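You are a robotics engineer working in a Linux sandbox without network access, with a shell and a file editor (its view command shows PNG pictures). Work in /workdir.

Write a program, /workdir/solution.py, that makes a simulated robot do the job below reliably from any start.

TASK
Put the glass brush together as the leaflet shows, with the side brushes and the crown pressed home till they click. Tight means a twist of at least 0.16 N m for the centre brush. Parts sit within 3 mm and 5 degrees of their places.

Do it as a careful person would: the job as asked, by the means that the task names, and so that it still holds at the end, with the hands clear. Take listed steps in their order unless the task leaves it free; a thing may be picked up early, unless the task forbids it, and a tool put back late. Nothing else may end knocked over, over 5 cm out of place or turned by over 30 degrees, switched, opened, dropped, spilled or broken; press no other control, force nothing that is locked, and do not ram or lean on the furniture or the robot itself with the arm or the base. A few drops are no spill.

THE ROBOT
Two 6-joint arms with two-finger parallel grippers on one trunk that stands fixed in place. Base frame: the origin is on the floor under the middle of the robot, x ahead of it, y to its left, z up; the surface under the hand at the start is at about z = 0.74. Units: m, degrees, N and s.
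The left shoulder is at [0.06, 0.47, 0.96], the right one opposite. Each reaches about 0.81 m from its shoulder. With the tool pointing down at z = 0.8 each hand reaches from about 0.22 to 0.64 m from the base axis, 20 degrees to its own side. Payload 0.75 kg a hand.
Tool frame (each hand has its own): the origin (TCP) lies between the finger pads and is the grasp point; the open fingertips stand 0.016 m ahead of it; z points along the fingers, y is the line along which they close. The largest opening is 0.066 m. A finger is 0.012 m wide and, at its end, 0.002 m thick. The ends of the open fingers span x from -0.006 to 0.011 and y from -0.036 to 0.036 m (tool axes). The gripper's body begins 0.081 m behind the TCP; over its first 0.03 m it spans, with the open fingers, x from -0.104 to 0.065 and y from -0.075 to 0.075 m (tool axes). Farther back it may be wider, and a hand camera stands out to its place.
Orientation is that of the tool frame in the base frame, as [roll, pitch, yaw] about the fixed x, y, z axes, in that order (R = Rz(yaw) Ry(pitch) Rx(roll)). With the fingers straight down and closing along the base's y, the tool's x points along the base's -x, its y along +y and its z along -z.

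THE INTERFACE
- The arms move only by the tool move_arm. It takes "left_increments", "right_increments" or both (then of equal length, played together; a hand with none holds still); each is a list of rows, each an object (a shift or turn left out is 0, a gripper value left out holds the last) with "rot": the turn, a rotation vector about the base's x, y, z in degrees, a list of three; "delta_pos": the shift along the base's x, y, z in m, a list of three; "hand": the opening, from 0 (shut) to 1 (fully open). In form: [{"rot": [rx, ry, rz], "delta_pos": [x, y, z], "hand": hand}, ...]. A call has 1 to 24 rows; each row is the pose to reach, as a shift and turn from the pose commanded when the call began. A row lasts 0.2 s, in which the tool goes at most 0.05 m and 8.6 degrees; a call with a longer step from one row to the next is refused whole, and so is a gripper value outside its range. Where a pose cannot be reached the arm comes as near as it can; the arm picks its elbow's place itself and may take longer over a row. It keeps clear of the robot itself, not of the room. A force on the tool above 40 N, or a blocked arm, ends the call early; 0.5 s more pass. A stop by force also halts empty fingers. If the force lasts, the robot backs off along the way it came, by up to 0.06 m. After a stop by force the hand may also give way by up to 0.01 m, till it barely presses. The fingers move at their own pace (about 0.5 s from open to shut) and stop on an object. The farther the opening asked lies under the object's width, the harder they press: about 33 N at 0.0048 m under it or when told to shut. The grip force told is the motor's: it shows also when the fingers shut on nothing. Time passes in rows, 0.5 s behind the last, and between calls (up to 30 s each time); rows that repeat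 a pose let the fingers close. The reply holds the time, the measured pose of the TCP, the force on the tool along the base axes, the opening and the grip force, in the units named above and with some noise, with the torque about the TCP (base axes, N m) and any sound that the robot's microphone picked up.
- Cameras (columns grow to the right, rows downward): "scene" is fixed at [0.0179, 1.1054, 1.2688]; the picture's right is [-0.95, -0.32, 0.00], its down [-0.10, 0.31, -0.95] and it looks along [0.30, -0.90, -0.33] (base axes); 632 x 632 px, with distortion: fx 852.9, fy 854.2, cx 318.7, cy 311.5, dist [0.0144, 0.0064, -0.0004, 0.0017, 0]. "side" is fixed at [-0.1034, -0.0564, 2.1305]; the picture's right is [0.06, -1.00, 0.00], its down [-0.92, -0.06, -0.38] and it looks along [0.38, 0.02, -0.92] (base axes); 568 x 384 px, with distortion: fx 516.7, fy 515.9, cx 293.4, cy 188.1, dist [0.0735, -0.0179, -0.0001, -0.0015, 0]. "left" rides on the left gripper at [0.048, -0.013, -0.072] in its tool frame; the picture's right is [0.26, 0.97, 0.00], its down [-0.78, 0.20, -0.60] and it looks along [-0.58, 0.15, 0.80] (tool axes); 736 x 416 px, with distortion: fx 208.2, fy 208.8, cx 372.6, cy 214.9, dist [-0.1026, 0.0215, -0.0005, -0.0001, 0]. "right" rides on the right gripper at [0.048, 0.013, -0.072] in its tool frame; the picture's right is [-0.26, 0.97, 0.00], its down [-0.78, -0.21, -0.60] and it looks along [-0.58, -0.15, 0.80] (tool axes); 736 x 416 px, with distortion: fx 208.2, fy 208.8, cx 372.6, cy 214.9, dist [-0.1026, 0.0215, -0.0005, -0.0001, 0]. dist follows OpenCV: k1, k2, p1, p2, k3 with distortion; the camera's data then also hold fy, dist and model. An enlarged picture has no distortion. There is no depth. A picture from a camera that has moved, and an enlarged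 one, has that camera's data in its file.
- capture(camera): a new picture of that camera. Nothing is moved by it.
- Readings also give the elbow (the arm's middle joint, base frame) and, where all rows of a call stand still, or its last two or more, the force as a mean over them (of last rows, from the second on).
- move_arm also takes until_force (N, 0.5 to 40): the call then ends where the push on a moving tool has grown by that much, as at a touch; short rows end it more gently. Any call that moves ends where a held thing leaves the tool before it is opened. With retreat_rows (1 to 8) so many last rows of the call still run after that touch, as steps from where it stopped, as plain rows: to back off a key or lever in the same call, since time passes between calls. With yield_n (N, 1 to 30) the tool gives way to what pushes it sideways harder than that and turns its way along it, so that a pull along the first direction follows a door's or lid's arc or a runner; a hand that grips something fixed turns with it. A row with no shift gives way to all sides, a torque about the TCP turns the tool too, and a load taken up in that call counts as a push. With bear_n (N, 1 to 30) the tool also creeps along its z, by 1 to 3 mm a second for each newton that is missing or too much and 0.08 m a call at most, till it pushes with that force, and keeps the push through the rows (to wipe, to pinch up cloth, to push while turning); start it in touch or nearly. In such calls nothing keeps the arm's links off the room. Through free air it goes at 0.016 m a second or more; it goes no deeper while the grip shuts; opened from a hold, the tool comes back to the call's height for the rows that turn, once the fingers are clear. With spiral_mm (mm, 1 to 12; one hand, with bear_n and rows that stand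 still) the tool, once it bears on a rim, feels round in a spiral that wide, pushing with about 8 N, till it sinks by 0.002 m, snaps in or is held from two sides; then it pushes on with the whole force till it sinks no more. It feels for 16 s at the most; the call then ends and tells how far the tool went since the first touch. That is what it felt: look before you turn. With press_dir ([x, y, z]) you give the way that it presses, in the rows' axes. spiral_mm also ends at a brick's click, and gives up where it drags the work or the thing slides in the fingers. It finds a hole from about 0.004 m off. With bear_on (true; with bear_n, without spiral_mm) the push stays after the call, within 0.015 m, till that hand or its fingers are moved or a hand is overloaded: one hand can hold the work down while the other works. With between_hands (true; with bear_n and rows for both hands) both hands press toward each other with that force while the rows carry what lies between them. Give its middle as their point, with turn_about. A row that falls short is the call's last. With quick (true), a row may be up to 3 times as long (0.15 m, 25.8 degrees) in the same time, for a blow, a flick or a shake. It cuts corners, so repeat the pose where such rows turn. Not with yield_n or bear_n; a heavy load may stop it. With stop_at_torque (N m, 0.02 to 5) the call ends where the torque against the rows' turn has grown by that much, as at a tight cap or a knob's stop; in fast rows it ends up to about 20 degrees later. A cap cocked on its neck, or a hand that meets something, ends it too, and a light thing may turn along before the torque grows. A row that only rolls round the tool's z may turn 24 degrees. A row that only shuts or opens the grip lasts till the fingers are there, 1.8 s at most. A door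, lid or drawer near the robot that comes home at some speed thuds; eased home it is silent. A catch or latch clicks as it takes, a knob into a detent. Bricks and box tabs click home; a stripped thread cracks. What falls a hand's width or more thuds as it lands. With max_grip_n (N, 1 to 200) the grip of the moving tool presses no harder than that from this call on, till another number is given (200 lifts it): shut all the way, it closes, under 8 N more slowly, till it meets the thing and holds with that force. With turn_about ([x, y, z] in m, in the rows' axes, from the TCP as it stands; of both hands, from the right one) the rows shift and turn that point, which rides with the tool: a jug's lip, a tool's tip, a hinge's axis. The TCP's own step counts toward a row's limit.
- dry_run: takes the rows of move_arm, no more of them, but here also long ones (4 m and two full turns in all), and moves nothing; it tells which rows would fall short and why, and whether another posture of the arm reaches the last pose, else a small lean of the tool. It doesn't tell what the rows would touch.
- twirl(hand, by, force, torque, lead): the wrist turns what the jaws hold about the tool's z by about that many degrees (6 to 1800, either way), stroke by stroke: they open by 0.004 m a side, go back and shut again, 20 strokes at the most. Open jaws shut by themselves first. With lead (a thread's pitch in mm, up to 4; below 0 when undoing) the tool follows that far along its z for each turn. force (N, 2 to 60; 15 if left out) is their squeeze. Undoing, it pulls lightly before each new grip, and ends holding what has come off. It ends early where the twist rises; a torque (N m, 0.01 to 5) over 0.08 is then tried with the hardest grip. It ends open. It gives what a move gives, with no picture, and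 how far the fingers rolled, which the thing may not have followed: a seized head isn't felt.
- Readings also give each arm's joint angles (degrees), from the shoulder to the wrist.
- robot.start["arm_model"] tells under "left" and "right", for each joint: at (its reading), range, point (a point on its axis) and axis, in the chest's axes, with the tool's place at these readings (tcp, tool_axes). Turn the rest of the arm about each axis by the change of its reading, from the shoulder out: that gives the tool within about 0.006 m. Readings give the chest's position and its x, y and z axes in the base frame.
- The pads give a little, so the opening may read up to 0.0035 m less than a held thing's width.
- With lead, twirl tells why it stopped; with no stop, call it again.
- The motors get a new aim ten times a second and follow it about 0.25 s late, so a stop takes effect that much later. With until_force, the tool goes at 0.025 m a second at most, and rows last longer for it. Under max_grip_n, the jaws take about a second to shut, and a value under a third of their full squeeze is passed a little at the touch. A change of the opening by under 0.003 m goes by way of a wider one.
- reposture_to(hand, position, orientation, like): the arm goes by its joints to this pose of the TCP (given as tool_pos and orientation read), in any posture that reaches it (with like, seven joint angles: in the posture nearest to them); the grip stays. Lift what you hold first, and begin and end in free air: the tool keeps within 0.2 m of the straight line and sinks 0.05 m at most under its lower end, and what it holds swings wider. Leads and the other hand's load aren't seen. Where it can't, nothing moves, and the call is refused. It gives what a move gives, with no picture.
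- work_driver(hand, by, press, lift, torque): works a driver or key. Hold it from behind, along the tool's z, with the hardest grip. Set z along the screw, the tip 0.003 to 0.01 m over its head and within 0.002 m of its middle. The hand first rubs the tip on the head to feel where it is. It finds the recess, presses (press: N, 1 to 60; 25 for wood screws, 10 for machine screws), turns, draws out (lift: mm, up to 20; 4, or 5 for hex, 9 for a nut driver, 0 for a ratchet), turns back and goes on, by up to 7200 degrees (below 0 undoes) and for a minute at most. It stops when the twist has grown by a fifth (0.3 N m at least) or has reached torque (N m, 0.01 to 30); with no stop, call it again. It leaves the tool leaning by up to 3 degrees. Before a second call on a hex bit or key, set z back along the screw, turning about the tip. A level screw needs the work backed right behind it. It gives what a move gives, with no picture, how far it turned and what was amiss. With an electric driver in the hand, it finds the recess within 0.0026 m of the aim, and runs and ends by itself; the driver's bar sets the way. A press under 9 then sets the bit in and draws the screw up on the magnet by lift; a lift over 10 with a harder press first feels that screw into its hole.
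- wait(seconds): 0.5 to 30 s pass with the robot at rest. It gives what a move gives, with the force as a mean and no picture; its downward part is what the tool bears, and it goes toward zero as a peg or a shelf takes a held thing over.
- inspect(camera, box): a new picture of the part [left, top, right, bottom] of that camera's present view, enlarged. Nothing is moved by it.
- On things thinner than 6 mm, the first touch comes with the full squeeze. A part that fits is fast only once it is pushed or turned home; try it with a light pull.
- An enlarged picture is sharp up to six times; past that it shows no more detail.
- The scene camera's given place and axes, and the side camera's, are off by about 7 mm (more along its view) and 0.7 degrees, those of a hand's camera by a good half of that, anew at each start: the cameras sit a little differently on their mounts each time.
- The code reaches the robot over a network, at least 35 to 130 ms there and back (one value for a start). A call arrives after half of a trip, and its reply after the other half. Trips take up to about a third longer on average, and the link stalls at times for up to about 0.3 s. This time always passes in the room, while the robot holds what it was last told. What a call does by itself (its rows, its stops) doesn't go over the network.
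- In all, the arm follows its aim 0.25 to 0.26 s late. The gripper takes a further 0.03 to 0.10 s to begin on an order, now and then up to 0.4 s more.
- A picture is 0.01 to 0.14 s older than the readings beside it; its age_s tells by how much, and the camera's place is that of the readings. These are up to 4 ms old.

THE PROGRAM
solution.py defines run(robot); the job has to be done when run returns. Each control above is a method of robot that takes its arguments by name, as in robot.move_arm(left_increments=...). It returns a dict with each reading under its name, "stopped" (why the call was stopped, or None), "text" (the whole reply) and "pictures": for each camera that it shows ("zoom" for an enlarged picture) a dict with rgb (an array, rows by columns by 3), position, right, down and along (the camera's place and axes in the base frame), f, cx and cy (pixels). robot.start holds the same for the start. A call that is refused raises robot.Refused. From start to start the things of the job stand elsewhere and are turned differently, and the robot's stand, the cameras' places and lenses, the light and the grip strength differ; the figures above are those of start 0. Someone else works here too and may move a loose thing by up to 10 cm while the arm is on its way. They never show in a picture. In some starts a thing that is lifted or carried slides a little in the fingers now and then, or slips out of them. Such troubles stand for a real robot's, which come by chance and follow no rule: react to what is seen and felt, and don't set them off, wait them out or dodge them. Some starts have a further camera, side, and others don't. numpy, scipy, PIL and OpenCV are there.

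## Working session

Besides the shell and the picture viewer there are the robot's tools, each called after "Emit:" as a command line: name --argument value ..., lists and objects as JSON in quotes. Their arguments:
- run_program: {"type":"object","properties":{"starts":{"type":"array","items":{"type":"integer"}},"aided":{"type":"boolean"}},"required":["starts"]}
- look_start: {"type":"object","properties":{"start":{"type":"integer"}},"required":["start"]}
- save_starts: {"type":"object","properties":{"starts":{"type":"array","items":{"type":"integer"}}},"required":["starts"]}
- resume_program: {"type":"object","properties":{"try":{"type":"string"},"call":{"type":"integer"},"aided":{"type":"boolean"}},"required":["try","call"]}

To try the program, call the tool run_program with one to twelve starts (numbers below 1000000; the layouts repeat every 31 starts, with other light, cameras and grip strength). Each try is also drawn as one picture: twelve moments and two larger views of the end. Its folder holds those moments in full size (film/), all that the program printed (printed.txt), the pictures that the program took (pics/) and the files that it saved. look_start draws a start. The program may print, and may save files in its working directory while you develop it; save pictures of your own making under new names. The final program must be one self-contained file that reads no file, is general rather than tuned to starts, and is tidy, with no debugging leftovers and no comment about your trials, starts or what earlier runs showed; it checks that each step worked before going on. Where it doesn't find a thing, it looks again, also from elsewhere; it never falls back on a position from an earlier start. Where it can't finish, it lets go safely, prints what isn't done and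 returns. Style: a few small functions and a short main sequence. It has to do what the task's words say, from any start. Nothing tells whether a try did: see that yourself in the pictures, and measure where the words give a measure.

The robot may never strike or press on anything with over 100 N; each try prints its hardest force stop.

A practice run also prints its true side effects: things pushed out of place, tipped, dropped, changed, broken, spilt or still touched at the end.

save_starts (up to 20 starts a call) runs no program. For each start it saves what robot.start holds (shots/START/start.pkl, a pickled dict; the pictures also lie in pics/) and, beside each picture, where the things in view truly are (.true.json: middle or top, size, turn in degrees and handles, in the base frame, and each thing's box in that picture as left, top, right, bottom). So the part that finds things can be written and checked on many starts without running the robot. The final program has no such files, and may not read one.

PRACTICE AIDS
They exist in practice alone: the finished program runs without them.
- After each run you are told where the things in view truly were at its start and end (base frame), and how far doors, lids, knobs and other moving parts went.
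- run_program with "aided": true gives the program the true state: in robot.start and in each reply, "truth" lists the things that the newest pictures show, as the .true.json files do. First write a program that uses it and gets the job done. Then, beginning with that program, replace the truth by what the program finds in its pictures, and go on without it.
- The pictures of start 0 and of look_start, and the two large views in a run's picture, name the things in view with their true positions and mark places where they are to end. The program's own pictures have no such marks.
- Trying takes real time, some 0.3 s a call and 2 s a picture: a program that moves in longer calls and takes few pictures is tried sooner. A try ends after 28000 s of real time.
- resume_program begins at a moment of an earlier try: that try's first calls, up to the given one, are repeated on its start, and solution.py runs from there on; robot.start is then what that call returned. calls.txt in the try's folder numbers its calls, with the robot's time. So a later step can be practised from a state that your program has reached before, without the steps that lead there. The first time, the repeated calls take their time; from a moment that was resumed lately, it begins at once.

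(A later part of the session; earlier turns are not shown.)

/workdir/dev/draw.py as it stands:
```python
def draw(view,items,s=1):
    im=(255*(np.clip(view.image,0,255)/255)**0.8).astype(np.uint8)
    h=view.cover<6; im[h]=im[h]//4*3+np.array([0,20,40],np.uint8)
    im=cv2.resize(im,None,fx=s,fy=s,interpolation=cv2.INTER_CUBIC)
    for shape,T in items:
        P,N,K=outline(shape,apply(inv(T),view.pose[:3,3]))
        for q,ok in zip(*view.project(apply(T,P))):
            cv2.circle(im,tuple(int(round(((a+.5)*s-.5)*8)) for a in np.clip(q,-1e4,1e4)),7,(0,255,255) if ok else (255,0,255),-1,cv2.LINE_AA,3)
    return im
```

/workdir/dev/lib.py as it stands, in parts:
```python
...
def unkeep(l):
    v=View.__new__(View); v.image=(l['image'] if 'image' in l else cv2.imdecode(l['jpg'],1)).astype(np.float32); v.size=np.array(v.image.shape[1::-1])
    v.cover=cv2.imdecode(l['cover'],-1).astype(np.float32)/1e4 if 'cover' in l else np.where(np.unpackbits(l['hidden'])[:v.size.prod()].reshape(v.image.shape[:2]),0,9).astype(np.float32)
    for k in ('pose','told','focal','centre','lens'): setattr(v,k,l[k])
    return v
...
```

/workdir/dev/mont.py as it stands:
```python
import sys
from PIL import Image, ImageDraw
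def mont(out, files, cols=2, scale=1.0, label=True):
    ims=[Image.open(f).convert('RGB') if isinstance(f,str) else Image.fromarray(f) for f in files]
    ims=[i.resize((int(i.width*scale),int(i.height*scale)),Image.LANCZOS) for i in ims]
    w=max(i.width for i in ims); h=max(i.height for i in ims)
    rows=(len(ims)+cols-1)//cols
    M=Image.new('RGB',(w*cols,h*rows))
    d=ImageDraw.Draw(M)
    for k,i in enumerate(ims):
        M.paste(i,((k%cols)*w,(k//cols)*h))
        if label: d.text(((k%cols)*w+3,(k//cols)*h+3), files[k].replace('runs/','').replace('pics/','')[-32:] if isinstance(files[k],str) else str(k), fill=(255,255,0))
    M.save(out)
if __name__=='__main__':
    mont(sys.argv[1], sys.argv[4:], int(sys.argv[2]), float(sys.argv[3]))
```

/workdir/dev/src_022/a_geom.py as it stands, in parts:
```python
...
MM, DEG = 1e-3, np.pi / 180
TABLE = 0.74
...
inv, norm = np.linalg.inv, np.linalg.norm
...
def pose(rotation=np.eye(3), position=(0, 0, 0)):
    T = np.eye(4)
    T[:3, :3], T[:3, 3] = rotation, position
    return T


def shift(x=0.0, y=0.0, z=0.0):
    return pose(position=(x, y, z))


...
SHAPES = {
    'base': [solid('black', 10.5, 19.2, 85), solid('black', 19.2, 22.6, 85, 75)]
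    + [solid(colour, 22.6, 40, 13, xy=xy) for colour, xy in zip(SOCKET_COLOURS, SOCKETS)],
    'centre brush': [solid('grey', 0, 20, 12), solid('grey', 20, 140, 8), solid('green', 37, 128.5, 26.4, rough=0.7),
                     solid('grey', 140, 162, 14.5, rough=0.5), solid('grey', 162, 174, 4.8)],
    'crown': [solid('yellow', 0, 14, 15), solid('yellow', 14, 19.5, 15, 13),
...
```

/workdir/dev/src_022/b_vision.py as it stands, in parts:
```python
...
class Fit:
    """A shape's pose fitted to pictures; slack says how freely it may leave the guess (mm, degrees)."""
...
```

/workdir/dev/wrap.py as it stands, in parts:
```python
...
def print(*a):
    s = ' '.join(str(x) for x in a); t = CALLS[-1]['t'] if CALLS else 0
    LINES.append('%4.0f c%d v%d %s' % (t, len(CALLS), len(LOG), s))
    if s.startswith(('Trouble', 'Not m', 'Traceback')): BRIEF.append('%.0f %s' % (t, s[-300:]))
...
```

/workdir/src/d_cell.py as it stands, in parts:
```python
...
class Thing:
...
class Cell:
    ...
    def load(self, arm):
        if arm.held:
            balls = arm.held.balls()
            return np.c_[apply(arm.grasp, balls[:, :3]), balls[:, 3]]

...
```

```bash
cd /workdir && sed -n '/strokes/,/crown is not/p' runs/023_start17/lines.txt | grep -v miss | cut -c1-150 | tail -n +81 | cut -c1-130| head -50; grep -h " strokes " runs/01[89]*/lines.txt runs/02*/lines.txt | awk '{print $5,$6,$7}' | sort | uniq -c
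```

```text
 614 c228 v23    tighten M 0.18 F [ 3.6 -5.5 11. ] [ 0.   0.3 -0.3 -0.8 -0.2  1.1] w28.6
 615 c229 v23    tighten M 0.19 F [-4.6  1.4 19.2] [ 0.1 -0.   0.2 -1.1 -0.5  1.5] w28.6
 616 c230 v23    tighten M 0.12 F [ 3.6 -7.1 13.6] [ 0.1  0.2 -0.2 -0.9 -0.2  1.1] w28.6
 618 c231 v23    tighten M 0.24 F [-12.5  13.5  17.7] [ 0.1 -0.   0.3 -1.2 -0.6  1.7] w28.6
 619 c232 v23    tighten M 0.14 F [ 5.1 -8.9 13. ] [-0.   0.2 -0.3 -0.9  0.   0.9] w28.6
 621 c233 v23    tighten M 0.24 F [-10.3  10.1  22. ] [-0.  -0.   0.2 -1.2 -0.2  1.3] w28.6
 622 c234 v23    tighten M 0.11 F [-0.3 -2.1 10.9] [-0.1 -0.   0.3 -0.8 -0.2  0.7] w28.6
 624 c235 v23    tighten M 0.04 F [-10.3  10.8   6.1] [-0.1  0.1  0.1 -1.1 -0.2  1.1] w28.6
 624 c235 v23   stroke 28.8 M [-0.32, -0.25, -0.05] F [-10.3  10.8   6.1] [2.6 2.6 1.5] False
 628 c238 v23  see base 1 mid [2.7 1.1 0.1] rot [-0.  -0.  -1.9] s0.70 n413
 639 c243 v24   stroke 93.60000000000001 M [-0.22, 0.47, 0.19] F [-20.4  24.2  17.3] [0.8 0.1 0.9] True
 645 c246 v24  see base 1 mid [ 0.4 -0.1 -0. ] rot [ 0.   0.  -0.3] s0.71 n416
 653 c251 v25    tighten M 0.15 F [ 5.1 -2.1 14.2] [ 0.1 -0.3  1.  -0.  -1.3  0.6] w28.6
 654 c252 v25    tighten M 0.10 F [ 7.9 -6.1 16.6] [ 0.1 -0.2  0.8 -0.2 -1.2  0.6] w28.6
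 656 c253 v25    tighten M 0.17 F [ 8.7 -6.3 15.5] [ 0.1 -0.   0.4 -0.3 -0.9  0.7] w28.6
 657 c254 v25    tighten M 0.14 F [ 6.4 -5.5 15.5] [ 0.2 -0.   0.4 -0.4 -0.8  0.7] w28.6
 658 c255 v25    tighten M 0.18 F [ 7.9 -5.7 16.2] [ 0.2  0.   0.3 -0.5 -0.8  1. ] w28.6
 660 c256 v25    tighten M 0.15 F [ 8.1 -6.2 16.7] [ 0.2  0.2 -0.1 -0.6 -0.3  0.8] w28.6
 661 c257 v25    tighten M 0.16 F [ 9.1 -5.7 16.2] [ 0.1 -0.   0.4 -0.2 -0.8  0.4] w28.6
 663 c258 v25    tighten M 0.12 F [ 6.7 -4.8 15.8] [ 0.1 -0.   0.5 -0.3 -0.8  0.6] w28.6
 664 c259 v25    tighten M 0.14 F [ 7.1 -4.9 15.5] [ 0.1 -0.1  0.6 -0.4 -0.8  0.7] w28.6
 666 c260 v25    tighten M 0.18 F [ 7.7 -4.7 15.3] [ 0.2 -0.2  0.7 -0.5 -0.9  0.6] w28.6
 667 c261 v25    tighten M 0.12 F [ 6.7 -3.3 15.9] [ 0.1 -0.3  1.  -0.4 -1.1  0.7] w28.6
 668 c262 v25    tighten M 0.22 F [ 8.8 -4.3 16.1] [ 0.2 -0.3  0.9 -0.6 -1.   0.9] w28.6
 670 c263 v25    tighten M 0.18 F [ 6.8 -3.8 16.5] [ 0.2 -0.4  1.1 -0.7 -1.2  0.9] w28.6
 671 c264 v25    tighten M 0.24 F [ 9.2 -6.3 15.9] [ 0.2 -0.2  0.5 -1.  -0.7  1.3] w28.6
 673 c265 v25    tighten M 0.17 F [-1.   8.3 10.8] [ 0.1 -0.3  1.  -0.5 -1.2  0.7] w28.6
 674 c266 v25    tighten M 0.20 F [ 8.3 -4.2 15.9] [ 0.1 -0.3  1.  -0.6 -1.2  0.8] w28.6
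 676 c267 v25    tighten M 0.19 F [ 8.1 -4.5 15.6] [ 0.2 -0.3  1.1 -0.7 -1.2  0.9] w28.6
 677 c268 v25    tighten M 0.20 F [ 8.3 -4.  15.8] [ 0.2 -0.4  1.2 -0.6 -1.3  0.7] w28.6
 678 c269 v25    tighten M 0.20 F [ 0.   7.1 12.3] [ 0.2 -0.3  1.  -0.8 -1.2  0.9] w28.6
 680 c270 v25    tighten M 0.21 F [ 4.7 -0.3 15.4] [ 0.3 -0.5  1.4 -1.  -1.5  1.2] w28.6
 681 c271 v25    tighten M 0.18 F [ 6.9 -2.7 15.8] [ 0.3 -0.5  1.5 -1.2 -1.6  1.2] w28.6
 683 c272 v25    tighten M 0.19 F [ 7.6 -3.2 15.8] [ 0.2 -0.4  1.1 -1.1 -1.2  1.2] w28.6
 684 c273 v25    tighten M 0.16 F [ 8.1 -3.6 15.8] [ 0.3 -0.4  1.1 -1.2 -1.1  1.2] w28.6
 686 c274 v25    tighten M 0.28 F [ 4.9  1.4 13.7] [ 0.3 -0.4  1.2 -1.5 -1.3  1.9] w28.6
 687 c275 v25    tighten M 0.23 F [ 8.8 -4.5 16. ] [ 0.3 -0.2  0.6 -1.6 -0.5  1.6] w28.6
 687 c275 v25   stroke 28.8 M [0.05, 0.39, 0.19] F [ 8.8 -4.5 16. ] [ 1.1 -0.2  2. ] False
 692 c278 v25  see base 1 mid [ 2.1 -0.7  0.1] rot [ 0.  -0.  -1.4] s0.71 n423
 703 c283 v26   stroke 86.4 M [-0.16, 0.89, 0.23] F [-21.3  24.9  20.4] [7.9 4.2 1.9] True
 709 c286 v26  see base 1 mid [7.2 1.  0.1] rot [-0.  -0.1 -5.1] s0.68 n417
 717 c291 v27    tighten M 0.04 F [11.1 -7.  20.1] [-0.   0.3 -0.2 -0.4  0.1  0.5] w28.6
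 718 c292 v27    tighten M -0.02 F [ 8.9 -5.7 19.8] [-0.1 -0.   0.4 -0.2 -0.5  0.2] w28.6
 719 c293 v27    tighten M 0.13 F [11.7 -7.2 19.9] [ 0.  -0.1  0.4 -0.5 -0.5  0.7] w28.6
 721 c294 v27    tighten M 0.16 F [ 9.3 -4.9 19.6] [-0.  -0.3  0.9 -0.2 -0.8  0.3] w28.8
 722 c295 v27    tighten M 0.14 F [ 7.8 -3.9 20.1] [ 0.  -0.1  0.6 -0.5 -0.5  0.4] w28.8
 724 c296 v27    tighten M 0.17 F [ 1.7  5.8 16. ] [ 0.1 -0.2  0.6 -0.6 -0.5  0.5] w28.8
 725 c297 v27    tighten M 0.10 F [ 9.2 -4.9 21.1] [ 0.1 -0.2  0.6 -0.9 -0.5  0.9] w28.8
 726 c298 v27    tighten M 0.09 F [ 8.  -3.5 20.2] [ 0.1 -0.3  0.9 -0.6 -0.7  0.5] w28.8
 728 c299 v27    tighten M 0.12 F [ 0.7  5.7 17.2] [ 0.1 -0.1  0.4 -0.7 -0.4  0.6] w28.8
      3 left 30 14
     24 right 0 19
      4 right 20 19
      3 right 30 14
      1 right 30 19
```

```bash
cd /workdir && sed -n '/take centre/,/strokes/p' runs/023_start17/lines.txt | cut -c1-130; sed -n '/^ 728/,/crown is not/p' runs/023_start17/lines.txt | grep -v miss | cut -c1-140; sed -n '/^ 643/,/is mounted/p' runs/023_start20/lines.txt | cut -c1-140
```

```text
 308 c68 v10 take centre brush right 35 True
 315 c70 v10  see centre 1 mid [-0.9 -0.3  0.8] rot [-0. -0. -0.] s0.68 n237
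 322 c74 v11   grip t322 [ 1.  -1.3  0.3] F [-6.5 -6.2 -0.1] w28.8 
 345 c80 v11  see centre 2 mid [0.9 0.5 1.9] rot [0.1 0.1 0. ] s0.62 n511
 345 c80 v13  see base 2 mid [ 1.6 -0.5 -1.7] rot [ 0.2  0.1 -0.1] s0.71 n651
 348 c81 v13    miss 1.4 [0.6 1.  4. ]
 349 c82 v13    miss 1.3 [ 1.  -0.3  5.3]
 350 c83 v13    miss 1.0 [-0.4 -0.7  3.4]
 352 c84 v13    miss 1.5 [-0.9  0.   4.4]
 353 c85 v13    miss 0.2 [ 0.2 -0.1  5.1]
 355 c86 v13   dip t355 [-0.2 -0.3 -1.6] F [ 4.6  4.5 -0.8] w28.6 
 357 c87 v13    miss 2.1 [-0.8 -0.8  2.8]
 358 c88 v13    miss 1.8 [0.8 0.7 8.2]
 360 c89 v13    miss 1.7 [-0.9 -0.8  5.2]
 361 c90 v13    miss 1.8 [-0.5 -1.1  5.4]
 362 c91 v13    miss 1.8 [-0.6 -1.2  3.1]
 364 c92 v13    miss 0.7 [-0.6  0.3  4.5]
 365 c93 v13    miss 1.1 [ 0.5 -0.3  4.7]
 367 c94 v13    miss 1.9 [-0.8  1.2  6.7]
 368 c95 v13    miss 1.3 [-0.2  0.9  7.1]
 370 c96 v13    miss 0.3 [0.6 0.7 9.4]
 372 c97 v13   dip t372 [ 0.8  0.8 -6. ] F [-3.4 -4.3 -3.6] w28.6 
 373 c98 v13   down t373 [ 0.3  0.4 -0.5] F [ 8.6 11.6  5.4] w28.6 
 403 c108 v13  see base 2 mid [-0.5 -0.1 -0.5] rot [-0.1 -0.  -0.1] s0.66 n627
 403 c108 v15  see centre 2 mid [ 0.   0.1 -0.4] rot [0.  0.1 0. ] s0.62 n588
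 403 c108 v15   above seat -0.4
 403 c108 v15 strokes left 30 14
 728 c299 v27    tighten M 0.12 F [ 0.7  5.7 17.2] [ 0.1 -0.1  0.4 -0.7 -0.4  0.6] w28.8
 729 c300 v27    tighten M 0.11 F [ 3.1  4.4 18. ] [ 0.  -0.2  0.8 -0.5 -0.7  0.1] w28.8
 731 c301 v27    tighten M 0.11 F [ 8.  -4.  20.3] [ 0.1 -0.2  0.7 -0.7 -0.6  0.6] w28.8
 732 c302 v27    tighten M 0.06 F [ 8.2 -3.2 19.9] [ 0.1 -0.   0.3 -0.7 -0.3  0.5] w28.8
 734 c303 v27    tighten M 0.23 F [ 9.9 -4.8 19.9] [ 0.2 -0.2  0.7 -1.2 -0.7  1.5] w28.8
 735 c304 v27    tighten M 0.15 F [ 8.8 -3.  19.8] [ 0.2 -0.3  0.8 -0.9 -0.7  0.9] w28.8
 736 c305 v27    tighten M 0.19 F [ 9.3 -3.  19.6] [ 0.2 -0.2  0.7 -1.3 -0.7  1.4] w28.8
 738 c306 v27    tighten M 0.19 F [ 9.6 -2.9 19.3] [ 0.3 -0.1  0.5 -1.5 -0.4  1.5] w28.8
 739 c307 v27    tighten M 0.23 F [ 4.3  1.4 19.3] [ 0.2 -0.3  0.9 -1.  -0.8  0.9] w28.8
 741 c308 v27    tighten M 0.19 F [ 8.8 -1.2 20.6] [ 0.3 -0.4  1.1 -1.3 -0.9  1.4] w28.8
 742 c309 v27    tighten M 0.21 F [ 8.9 -3.1 19.6] [ 0.3 -0.4  1.  -1.3 -0.9  1.2] w28.8
 744 c310 v27    tighten M 0.17 F [ 8.7 -4.3 18.6] [ 0.3 -0.2  0.6 -1.5 -0.4  1.6] w28.8
 745 c311 v27    tighten M 0.21 F [ 8.5 -2.3 20.3] [ 0.4 -0.2  0.5 -1.7 -0.3  1.8] w28.8
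 746 c312 v27    tighten M 0.29 F [ 8.8 -1.5 20.5] [ 0.5 -0.3  0.7 -2.  -0.5  2.3] w28.8
 748 c313 v27    tighten M 0.26 F [ 4.2  4.6 17.1] [ 0.4 -0.4  1.  -1.7 -0.9  1.8] w28.8
 749 c314 v27    tighten M 0.21 F [ 8.1 -2.6 19.2] [ 0.4 -0.4  1.1 -1.7 -0.9  1.5] w28.8
 751 c315 v27    tighten M 0.37 F [10.6 -2.8 20.8] [ 0.4 -0.4  0.9 -1.7 -0.7  1.7] w28.8
 751 c315 v27   stroke 28.8 M [-0.22, 0.64, 0.15] F [10.6 -2.8 20.8] [ 1.8 -0.4  2.2] False
 777 c324 v27  see base 2 mid [ 1.3 -1.6  0.9] rot [ 0.2  0.1 -0.6] s0.52 n604
 777 c324 v29  see centre 2 mid [ 0.2 -0.2  2. ] rot [-0.3  0.2 -0. ] s0.56 n663
 777 c324 v29   above seat 2.0
 777 c324 v29 The centre brush is mounted.
 803 c330 v29  find crown 2 [ 444.2 -454.6  755.7] up0.15 s0.66 121
 803 c330 v31 take crown right 45 True
 814 c333 v31  see crown 1 mid [-0.4 -0.3 -2.3] rot [-0.  0. -0.] s0.83 n96
 819 c336 v32   grip t819 [ 1.2 -0.5 -0.3] F [-1.7  0.8 -0.5] w29.4 
 852 c344 v32  see crown 2 mid [-1.  -0.3  2.2] rot [1.8 1.6 0.5] s0.47 n148
 852 c344 v34  see base 2 mid [1.4 0.2 1.8] rot [-0.3  0.3 -1.2] s0.50 n877
 868 c347 v34   dip t868 [-0.  -0.4 -4. ] F [ 0.8  0.4 -1.7] w29.4 
 870 c348 v34   down t870 [1.  0.9 4.3] F [8.8 8.7 3.7] w29.4 
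 871 c349 v34   press t871 [0.5 0.5 3.4] F [5.3 5.3 6.1] w29.4 
 872 c350 v34   press t872 [0.2 0.7 2.4] F [-9.2 -9.5  4.2] w29.4 heard: snap
 901 c359 v34  see base 2 mid [-1.4  0.3 -2.4] rot [ 0.2 -0.3  1. ] s0.56 n711
 901 c359 v36  see crown 2 mid [-0.3 -0.1  4. ] rot [-0.1  0.3 -0. ] s0.67 n195
 901 c359 v36   above seat 4.0
 901 c359 v36 Trouble: the crown is not on its seat.
 643 c212 v26    tighten M 0.17 F [12.8  7.8  9.5] [ 0.   0.2  0.6 -0.2 -0.6  0.9] w28.6
 644 c213 v26    tighten M 0.10 F [13.6  7.2  8.7] [ 0.1  0.3  0.3 -0.3 -0.4  1. ] w28.6
 646 c214 v26    tighten M 0.11 F [10.2  7.4  8.3] [-0.   0.2  0.5 -0.4 -0.4  0.8] w28.6
 647 c215 v26    tighten M 0.14 F [12.6  9.5  8.6] [ 0.   0.3  0.3 -0.6 -0.3  1.1] w28.6
 648 c216 v26    tighten M 0.17 F [12.3  9.5  9.2] [-0.   0.1  0.6 -0.4 -0.6  1.1] w28.6
 650 c217 v26    tighten M 0.14 F [13.3 10.8  7.4] [-0.   0.5 -0.2 -0.5  0.2  0.8] w28.6
 651 c218 v26    tighten M 0.29 F [-15.6 -16.1  11.1] [ 0.1  0.5 -0.2 -0.9  0.2  1.2] w28.6
 652 c219 v26    tighten M 0.43 F [ 6.5  1.7 18.5] [ 0.1  0.1  0.4 -1.  -0.4  2.1] w28.6
 652 c219 v26   stroke 7.2 M [-0.41, 0.42, 0.81] F [ 6.5  1.7 18.5] [-0.8  1.8  5.2] False
 676 c228 v26  see base 2 mid [-1.4  1.8 -0. ] rot [ 0.  -0.  -1.3] s0.74 n645
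 676 c228 v28  see centre 2 mid [-0.   0.2 -0.4] rot [-0.  -0.1  0. ] s0.62 n594
 676 c228 v28   above seat -0.4
 676 c228 v28 The centre brush is mounted.
```

```bash
cd /workdir && export PYTHONPATH=$PYTHONPATH:dev && cat > /tmp/q.py <<'E'
from lib import *
run=sys.argv[1]
L=pickle.load(open(f'runs/{run}/log.pkl','rb'))
ims=[]
for i,l in enumerate(L):
    if l['tag']=='base' and l['items'] and len(l['items'][0][0])==11 and len(l['items'])==1:
        v=unkeep(l); shape,P=l['items'][0]
        b=Fit([v],SHAPES['base'],P,(3,3,3,1,1,2),4,[Thing('centre brush',P@shift(z=0.033))])
        f=Fit([v],SHAPES['centre brush'],b.pose@shift(z=0.033),(.3,.3,4,.1,.1,.1),4)
        print(i,l['call'],'base z %.1f'%((b.pose[2,3]-TABLE)*1e3),b.pose[:2,2]/DEG,'brush',(inv(b.pose)@f.pose)[:3,3]*1e3,'s %.2f %.2f n%d'%(b.score,f.score,f.count))
        ims.append(draw(v,[(SHAPES['base'],b.pose),(SHAPES['centre brush'],f.pose)]))
ims=[cv2.resize(i,None,fx=420/max(i.shape),fy=420/max(i.shape),interpolation=cv2.INTER_AREA) for i in ims[:12]]
mont('/tmp/a.png',ims,4,1)
E
python3 /tmp/q.py 019_start68; python3 /tmp/q.py 023_start17
```

```text
15 102 base z -0.0 [ 0.05 -0.09] brush [-0.22  0.27 34.57] s 0.88 0.64 n159
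16 110 base z 0.2 [0.1  0.03] brush [ 0.14  0.37 33.48] s 0.81 0.68 n198
17 118 base z 0.0 [ 0.1  -0.02] brush [-0.13  0.37 33.79] s 0.85 0.64 n225
18 125 base z -0.2 [ 0.09 -0.05] brush [-0.05  0.46 33.66] s 0.84 0.68 n227
19 133 base z -0.1 [ 0.06 -0.08] brush [-0.1   0.4  33.26] s 0.84 0.67 n229
20 141 base z 0.0 [ 0.09 -0.01] brush [ 0.11  0.46 32.63] s 0.83 0.65 n219
21 149 base z -0.1 [ 0.09 -0.14] brush [-0.09  0.43 32.58] s 0.86 0.64 n224
22 155 base z -0.1 [ 0.06 -0.11] brush [-0.17  0.5  32.09] s 0.86 0.71 n227
23 161 base z -0.1 [ 0.04 -0.09] brush [-0.12  0.38 31.04] s 0.84 0.68 n199
24 167 base z -0.1 [ 0.05 -0.14] brush [ 0.02  0.4  31.32] s 0.85 0.66 n227
25 175 base z -0.2 [ 0.03 -0.05] brush [-0.27  0.2  31.04] s 0.87 0.65 n229
26 181 base z -0.3 [-0.04 -0.04] brush [-0.36  0.23 30.73] s 0.86 0.67 n228
27 188 base z -0.1 [ 0.   -0.07] brush [-0.32  0.35 30.44] s 0.81 0.68 n234
15 111 base z -0.0 [-0.12  0.11] brush [ 0.45 -0.05 36.  ] s 0.79 0.66 n129
16 118 base z 0.0 [-0.13  0.12] brush [ 0.4   0.06 34.35] s 0.82 0.70 n241
17 124 base z -0.2 [-0.11  0.11] brush [ 0.27  0.04 32.52] s 0.84 0.63 n205
18 132 base z -0.1 [-0.06  0.15] brush [ 0.28  0.07 33.42] s 0.84 0.65 n244
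19 161 base z -0.3 [-0.12  0.18] brush [ 0.4   0.09 32.88] s 0.83 0.68 n213
20 168 base z -0.2 [-0.08  0.11] brush [ 0.23  0.08 33.7 ] s 0.82 0.62 n196
21 199 base z 0.1 [-0.03  0.21] brush [ 0.55  0.15 34.27] s 0.84 0.69 n241
22 207 base z -0.3 [0.01 0.11] brush [ 0.37  0.09 33.43] s 0.84 0.66 n243
23 238 base z -0.4 [-0.04  0.21] brush [ 0.37  0.35 33.89] s 0.80 0.64 n237
24 246 base z -0.2 [0.02 0.12] brush [ 0.38  0.12 33.74] s 0.81 0.66 n241
25 278 base z -0.2 [-0.03  0.12] brush [ 0.34  0.08 33.55] s 0.81 0.66 n247
26 286 base z -0.1 [0.04 0.27] brush [ 0.19  0.34 33.68] s 0.81 0.63 n241
```

View /tmp/a.png

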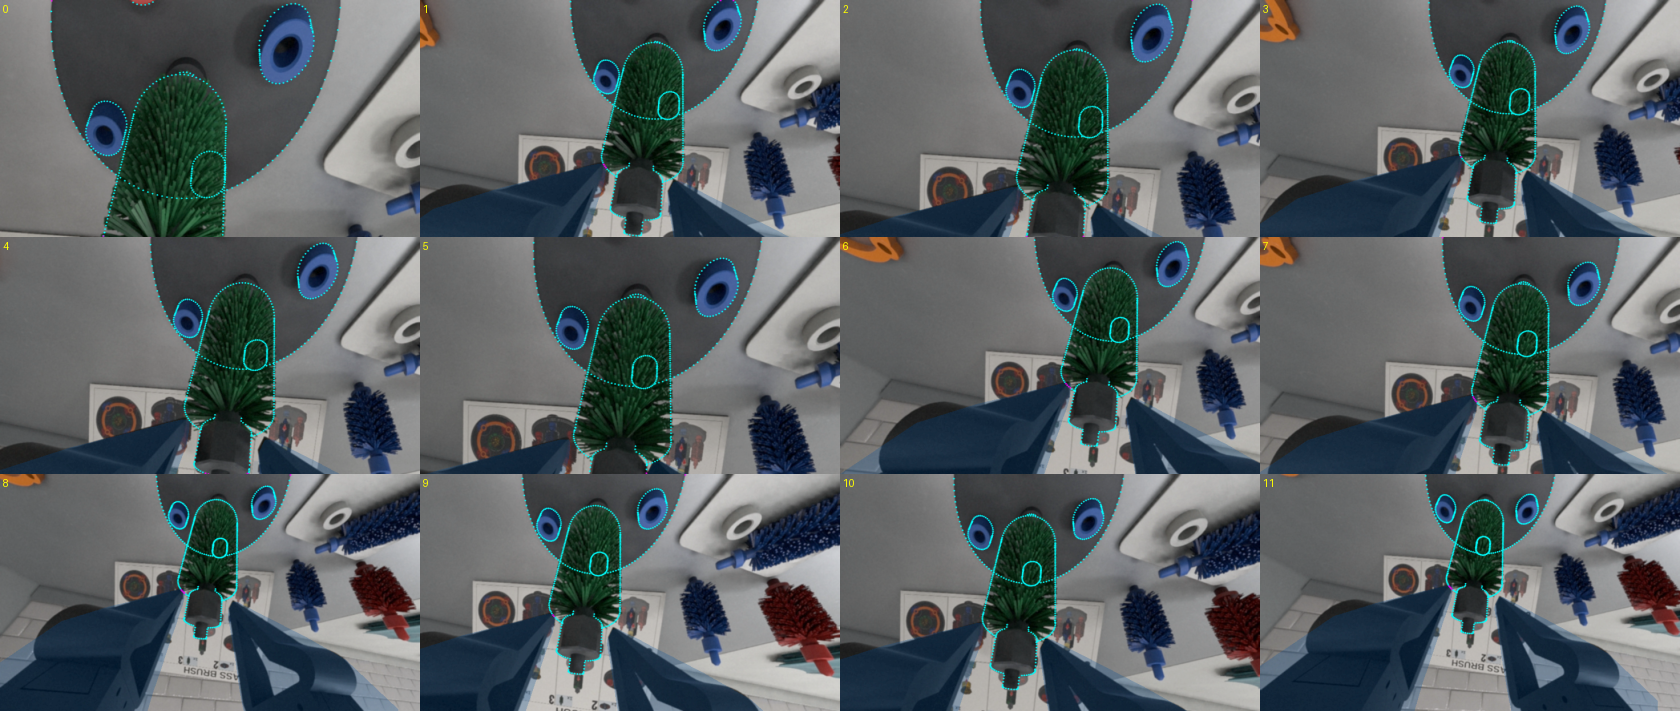

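```bash
cd /workdir; wc -l src/*.py; ls; ls runs; cat dev/build.sh dev/final.sh
```

```text
  117 src/a_geom.py
  219 src/b_vision.py
  184 src/c_arm.py
  241 src/d_cell.py
  201 src/e_survey.py
  110 src/f_route.py
  388 src/g_work.py
 1460 total
dev
pics
runs
shots
solution.py
src
start0
002_start0
003_start0
004_start0
004_start1
005_start0
005_start1
005_start2
006_start2
007_start0
008_start0
009_start0
010_start0
010_start3
010_start5
011_start3
011_start5
012_start0
013_start0
014_start0
015_start0
015_start1
015_start2
015_start3
015_start4
015_start5
015_start6
015_start7
016_start0
017_start0
017_start1
017_start2
017_start3
017_start6
017_start7
018_start0
018_start10
018_start11
018_start12
018_start13
018_start14
018_start3
018_start4
018_start5
018_start6
018_start8
018_start9
019_start101
019_start11
019_start15
019_start32
019_start33
019_start38
019_start4
019_start41
019_start43
019_start68
020_start0
020_start1
020_start2
020_start3
020_start5
020_start9
021_start10
021_start13
021_start37
021_start7
022_start16
022_start17
022_start18
022_start19
022_start20
022_start21
023_start17
023_start19
023_start20
#!/bin/bash
cd /workdir; cat src/*.py dev/debug.py "$@" > solution.py; python3 -c "import ast;ast.parse(open('solution.py').read())"
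#!/bin/bash
cd /workdir; cat src/*.py | grep -vE '^\s*(DEBUG|TRACE|SEEN|SHOWN|STATE|KEEP)\(' > solution.py
python3 - <<'P'
import ast, re, collections
s = open('solution.py').read(); t = ast.parse(s)
names = collections.Counter(re.findall(r'\w+', s))
for n in ast.walk(t):
    if isinstance(n, (ast.FunctionDef, ast.ClassDef)):
        if names[n.name] < 2 and n.name not in ('__init__', 'run'): print('unused', n.name)
    if isinstance(n, ast.FunctionDef):
        st = {x.id for x in ast.walk(n) if isinstance(x, ast.Name) and isinstance(x.ctx, ast.Store)} | {a.arg for a in n.args.args}
        ld = {x.id for x in ast.walk(n) if isinstance(x, ast.Name) and isinstance(x.ctx, ast.Load)}
        if st - ld - {'_', 'self'}: print('unused in', n.name, st - ld - {'_', 'self'})
    if isinstance(n, ast.Assign) and n in t.body:
        for x in ast.walk(n.targets[0]):
            if isinstance(x, ast.Name) and names[x.id] < 2: print('unused', x.id)
    if isinstance(n, (ast.Import, ast.ImportFrom)):
        for a in n.names:
            if names[a.asname or a.name] < 2: print('unused', a.name)
print(len(s.split('\n')), 'lines; longest', max(map(len, s.split('\n'))))
P
```

```bash
cd /workdir; cat src/a_geom.py src/c_arm.py
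```

```text
"""Put the glass brush together: centre brush, crown, red and blue side brushes, guide ring.

The arms first calibrate themselves on the brush base. Every part is then found by fitting its
outline to the hand cameras' pictures, taken and carried along a collision-free path, measured
in the hand, set in its place and checked there.
"""
import contextlib
import itertools
import re
from collections import namedtuple

import cv2
import numpy as np
from scipy.optimize import least_squares
from scipy.spatial.distance import cdist
from scipy.spatial.transform import Rotation

MM, DEG = 1e-3, np.pi / 180
TABLE = 0.74
UP = np.array([0.0, 0.0, 1.0])
inv, norm = np.linalg.inv, np.linalg.norm
random = np.random.default_rng(0)


class Trouble(Exception):
    """A step did not work out."""


# ---------------------------------------------------------------- geometry

def unit(v):
    return np.asarray(v, float) / (norm(v, axis=-1, keepdims=True) + 1e-12)


def pose(rotation=np.eye(3), position=(0, 0, 0)):
    T = np.eye(4)
    T[:3, :3], T[:3, 3] = rotation, position
    return T


def shift(x=0.0, y=0.0, z=0.0):
    return pose(position=(x, y, z))


def turn(axis, angle):
    """Rotations about 'x', 'y' or 'z' by an angle or by an array of angles."""
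    i, j = {'x': (1, 2), 'y': (2, 0), 'z': (0, 1)}[axis]
    T = np.zeros(np.shape(angle) + (4, 4)) + np.eye(4)
    T[..., i, i] = T[..., j, j] = np.cos(angle)
    T[..., j, i] = np.sin(angle)
    T[..., i, j] = -np.sin(angle)
    return T


def twist(x):
    return pose(Rotation.from_rotvec(x[3:]).as_matrix(), x[:3])


def untwist(T):
    return np.r_[T[:3, 3], Rotation.from_matrix(T[:3, :3]).as_rotvec()]


def apply(T, points):
    moved = np.atleast_2d(points) @ np.swapaxes(T[..., :3, :3], -1, -2) + T[..., None, :3, 3]
    return moved[..., 0, :] if np.ndim(points) == 1 else moved


def along(T, z):
    """The point at height z on the axis of a pose."""
    return T[..., :3, 3] + z * T[..., :3, 2]


def levelled(T):
    """The nearest pose that stands flat on the table."""
    return shift(*T[:2, 3], TABLE) @ turn('z', np.arctan2(T[1, 0], T[0, 0]))


def nearest(poses, T):
    return poses[norm(poses - T, axis=(1, 2)).argmin()]


# ---------------------------------------------------------------- the parts' shapes

def solid(colour, z0, z1, r0, r1=None, xy=(0, 0), bore=0, rough=0.1):
    """A cone or tube along z, given in mm; rough is how ragged its outline is."""
    return colour, np.array([*xy, z0, z1, r0, r0 if r1 is None else r1, bore, rough]) * MM


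def side_brush(colour):
    return [solid(colour, 0, 1.5, 4.3, 5.8), solid(colour, 1.5, 16, 5.8), solid(colour, 16, 21, 11.3),
            solid(colour, 21, 26, 11.3, 6), solid(colour, 26, 120, 6), solid(colour, 33, 110, 22.5, rough=0.7),
            solid(colour, 120, 138, 9), solid(colour, 138, 153, 4.5), solid(colour, 153, 158, 4.5, 2)]


SOCKETS = [(58 * np.cos(a), 58 * np.sin(a)) for a in np.arange(4) * np.pi / 2]
SOCKET_COLOURS = ['red', 'blue', 'red', 'blue']
SHAPES = {
    'base': [solid('black', 10.5, 19.2, 85), solid('black', 19.2, 22.6, 85, 75)]
    + [solid(colour, 22.6, 40, 13, xy=xy) for colour, xy in zip(SOCKET_COLOURS, SOCKETS)],
    'centre brush': [solid('grey', 0, 20, 12), solid('grey', 20, 140, 8), solid('green', 37, 128.5, 26.4, rough=0.7),
                     solid('grey', 140, 162, 14.5, rough=0.5), solid('grey', 162, 174, 4.8)],
    'crown': [solid('yellow', 0, 14, 15), solid('yellow', 14, 19.5, 15, 13),
              solid('yellow', 19.5, 31.5, 12, 19, rough=0.7), solid('yellow', 31.5, 37, 19, 8, rough=0.7)],
    'red brush': side_brush('red'),
    'blue brush': side_brush('blue'),
    'guide ring': [solid('orange', 0, 12, 63, bore=53)]
    + [solid('orange', 0, 12, 10.2, xy=xy, bore=5) for xy in SOCKETS],
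}

# The leaflet's order: the part, its seat on the base, how far above it the part engages, and if it clicks.
Step = namedtuple('Step', 'name seat entry clicks')
SCREWED_HOME, PITCH = 30.3 * MM, 1.5 * MM
TIGHT_PEAK, TIGHT_MEAN = 0.37, 0.27  # N m as read: the twist that is asked, the wrist's friction and a margin
STEPS = [Step('centre brush', np.array([0, 0, 35]) * MM, 11 * MM, False),
         Step('crown', np.array([0, 0, 192.3]) * MM, 12 * MM, True),
         *[Step(f'{SOCKET_COLOURS[k]} brush', np.array([*SOCKETS[k], 24]) * MM, 16 * MM, True) for k in (0, 2, 1, 3)],
         Step('guide ring', np.array([0, 0, 162]) * MM, 20 * MM, False)]


# ---------------------------------------------------------------- the arms

UPPER_ARM, FOREARM, HAND = np.array([0.06, 0.3]), 0.3, 0.1997
LIMITS = np.array([[-120, -85, 24, -160, 14, -165], [120, 64, 160, 160, 118, 165]]) * DEG
SHOULDER = np.array([0, 1, 0, 0, 0, 0])
OPEN = 66 * MM


def chain(q):
    """The shoulder's, the elbow's and the tool's frames at joint angles q, from the shoulder."""
    shoulder = turn('z', q[..., 0]) @ turn('y', q[..., 1])
    elbow = shoulder @ shift(UPPER_ARM[0], 0, UPPER_ARM[1]) @ turn('y', q[..., 2])
    wrist = elbow @ shift(z=FOREARM) @ turn('z', q[..., 3]) @ turn('y', q[..., 4]) @ turn('z', q[..., 5])
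    return shoulder, elbow, wrist @ shift(z=HAND)


def joints(T):
    """The joint angles for tool poses given from the shoulder, with elbow up and wrist bent forward."""
    x, y, z = np.moveaxis(along(T, -HAND), -1, 0)
    upper, crank = norm(UPPER_ARM), np.arctan2(*UPPER_ARM)
    bend = np.arccos(np.clip((x * x + y * y + z * z - upper ** 2 - FOREARM ** 2) / (2 * upper * FOREARM), -1, 1))
    lift = np.arctan2(np.hypot(x, y), z) - np.arctan2(FOREARM * np.sin(bend), upper + FOREARM * np.cos(bend))
    R = turn('y', -lift - bend) @ turn('z', -np.arctan2(y, x)) @ T
    return np.stack([np.arctan2(y, x), lift - crank, bend + crank, np.arctan2(R[..., 1, 2], R[..., 0, 2]),
                     np.arccos(np.clip(R[..., 2, 2], -1, 1)), np.arctan2(R[..., 2, 1], -R[..., 2, 0])], -1)


def leeway(q):
    """How far the joints are from their nearest limit."""
    return np.minimum(q - LIMITS[0], LIMITS[1] - q).min(-1)


def lead(q, lean):
    """How far the command must lead the joints against their friction and their sag."""
    reach = norm(along(chain(q)[2], -0.12)[:2])
    friction = np.array([0.12, 2.1 * reach, 0.25, 0.08, 0.08, 0.08])
    return (lean * friction - np.array([0, 3.25 * reach, 0.55, 0, 0, 0])) * DEG


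def finger_balls(gap):
    """Balls (x, y, z, radius) that cover the two fingers, in the tool's frame."""
    balls = []
    for side, z in itertools.product((-1, 1), (14.5, 8, 1, -7, -16, -26, -37, -49, -63)):
        k = min((16 - z) / 63, 1)
        r = 1.3 + 9 * k
        y = side * (gap / MM / 2 + 5 * k + r)
        balls += [(x, y, z, r) for x in np.linspace(r - 4 - 26 * k, 8 + 19 * k - r, 3)]
    return np.array(balls) * MM


def finger_pieces(balls):
    """The fingers' balls, which come first, in groups that span one piece of a finger each."""
    return [finger[k:k + 6] for finger in np.split(balls[:54], 2) for k in range(0, 24, 3)]


PALM_BALLS = np.array([(x, y, -88, 17) for x in (-13, 13) for y in range(-60, 61, 20)]
                      + [(58, -8, -81, 19), (58, 8, -81, 19), (35, 0, -90, 16), (-48, 0, -112, 25), (-88, 0, -117, 32),
                         (0, -22, -120, 30), (0, 22, -120, 30), (0, 0, -160, 38), (0, 0, -200, 40)]) * MM


class Arm:
    """One arm: its calibrated kinematics, its state and its plain motions."""

    def __init__(self, robot, side, reading):
        self.robot, self.side, self.reading = robot, side, reading
        chest = shift(*np.round(robot.start['chest position'], 3))
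        self.shoulder = chest @ shift(0.06, 0.47 if side == 'left' else -0.47)
        self.camera = View(robot.start['pictures'][side])
        self.told_eye = inv(self.told_tool) @ self.camera.told
        self.adjust(np.zeros(18))
        self.gap, self.clicked = OPEN, False
        self.camera.hide(finger_pieces(np.column_stack(self.balls(self.q))))
        self.held = self.grasp = self.width = self.mounts = None
        self.aim = self.q + lead(self.q, 0)

    def adjust(self, errors):
        """Takes on the errors of the joints' zeros, of the arm's mount and of the camera's mount."""
        self.zeros = errors[:6]
        self.mount, self.eye = self.shoulder @ twist(errors[6:12]), self.told_eye @ twist(errors[12:])

    def read(self, name):
        return np.array(self.reading[f'{self.side}_{name}'])

    @property
    def told_tool(self):
        return pose(Rotation.from_euler('xyz', self.read('orientation') * DEG).as_matrix(), self.read('tool_pos'))

    @property
    def q(self):
        return joints(inv(self.shoulder) @ self.told_tool)

    def tool(self, q=None):
        return self.mount @ chain((self.q if q is None else q) + self.zeros)[2]

    def solve(self, T):
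        return joints(inv(self.mount) @ T) - self.zeros

    def camera_pose(self, told):
        return self.tool(joints(inv(self.shoulder) @ told @ inv(self.told_eye))) @ self.eye

    def balls(self, q, gap=None, load=None):
        """Balls that cover the arm, its hand and a load: their middles at joint angles q, and radii."""
        shoulder, elbow, tool = (self.mount @ T for T in chain(q + self.zeros))
        groups = [(tool, finger_balls(self.gap if gap is None else gap)), (tool, PALM_BALLS),
                  (elbow, np.array([(0, 0, z, 0.04) for z in np.linspace(0, 0.25, 6)])),
                  (shoulder, np.array([(0, 0, z, 0.05) for z in np.linspace(0.2, 0.3, 3)]))]
        groups += [(tool, load)] * (load is not None)
        return np.concatenate([apply(T, b[:, :3]) for T, b in groups], -2), np.concatenate([b[:, 3] for _, b in groups])

    def call(self, control, **options):
        self.reading.update(getattr(self.robot, control)(**options))
        TRACE(self, control, options)
        self.clicked |= bool(re.search('heard:.*(snap|click)', self.reading['text']))
        if self.held:
            self.held.pose = self.tool() @ self.grasp

    def command(self, aims, rest=0, **options):
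        """Plays commanded joint angles as rows, in as many calls as it takes; tells why it stopped."""
        dense = [self.aim]
        for aim in aims:
            start, a, b = dense[-1], chain(dense[-1])[2], chain(aim)[2]
            step = untwist(inv(a) @ b)
            count = 2 + int(max(norm(step[:3]) / 0.045, norm(step[3:]) / (8.2 * DEG)))
            dense += list(np.linspace(start, aim, count)[1:])
        dense = dense[1:] + dense[-1:] * rest
        for k in range(0, len(dense), 24):
            start = chain(self.aim)[2]
            rows = [dict(delta_pos=(T - start)[:3, 3].tolist(), rot=(untwist(T @ inv(start))[3:] / DEG).tolist(),
                         hand=self.gap / OPEN) for T in chain(np.array(dense[k:k + 24]))[2]]
            self.aim = dense[k:k + 24][-1]
            self.call('move_arm', **{f'{self.side}_increments': rows}, **options)
            if self.reading['stopped']:
                self.forget()
                return self.reading['stopped']

    def forget(self):
        """Takes the command to be where the arm stands, as it is after a stop."""
        self.aim = self.q

    def drive(self, path, learn=0.7, bear=False, **stops):
        """Takes the joints along a path, leading each against its friction; tells if an asked stop came.

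        With bear the shoulder also leans on the tool with a few newtons, and keeps doing so.
        """
        aims, lean = [], bear * SHOULDER
        for last, q in zip([self.q, *path], path):
            lean = np.clip(lean + (q - last) / (0.08 * DEG), -1, 1)
            aims.append(q + lead(q, lean + bear * SHOULDER))
        stopped = self.command(aims + aims[-1:] * 2 + [aims[-1] if bear else path[-1] + lead(path[-1], 0)], **stops)
        if stopped and not stops:
            raise Trouble(f'the {self.side} arm was stopped: {stopped}')
        if not stopped:
            self.aim = self.aim + learn * (abs(lean) > 0.9) * np.clip(self.q - path[-1], -DEG, DEG)
        return stopped

    def glide(self, goal, tries=1, pace=12 * MM, learn=0.7):
        """Takes the tool straight to a pose and corrects it there."""
        for k in range(tries):
            start = self.tool()
            way = untwist(inv(start) @ goal)
            size = max(norm(way[:3]), 0.15 * norm(way[3:]))
            if k and size < 1 * MM:
                break
            steps = np.linspace(0, 1, 2 + int(size / pace))[1:]
            self.drive(self.solve(np.array([start @ twist(s * way) for s in steps])), learn)

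    def twisting(self):
        """How hard the wrist turns the tool clockwise."""
        return -self.read('moment') @ self.tool()[:3, 2]

    def holds(self):
        return self.read('width') > max(0.5 * self.width, 4 * MM)

    def ease(self):
        """Stops pressing on whatever the tool touches."""
        self.command([self.q + lead(self.q, 0)], rest=1)

    def grip(self, gap):
        """Sets the fingers' opening and returns the opening that they came to."""
        self.gap = min(gap, OPEN)
        self.command([self.aim], rest=2)
        return float(self.read('width'))
```

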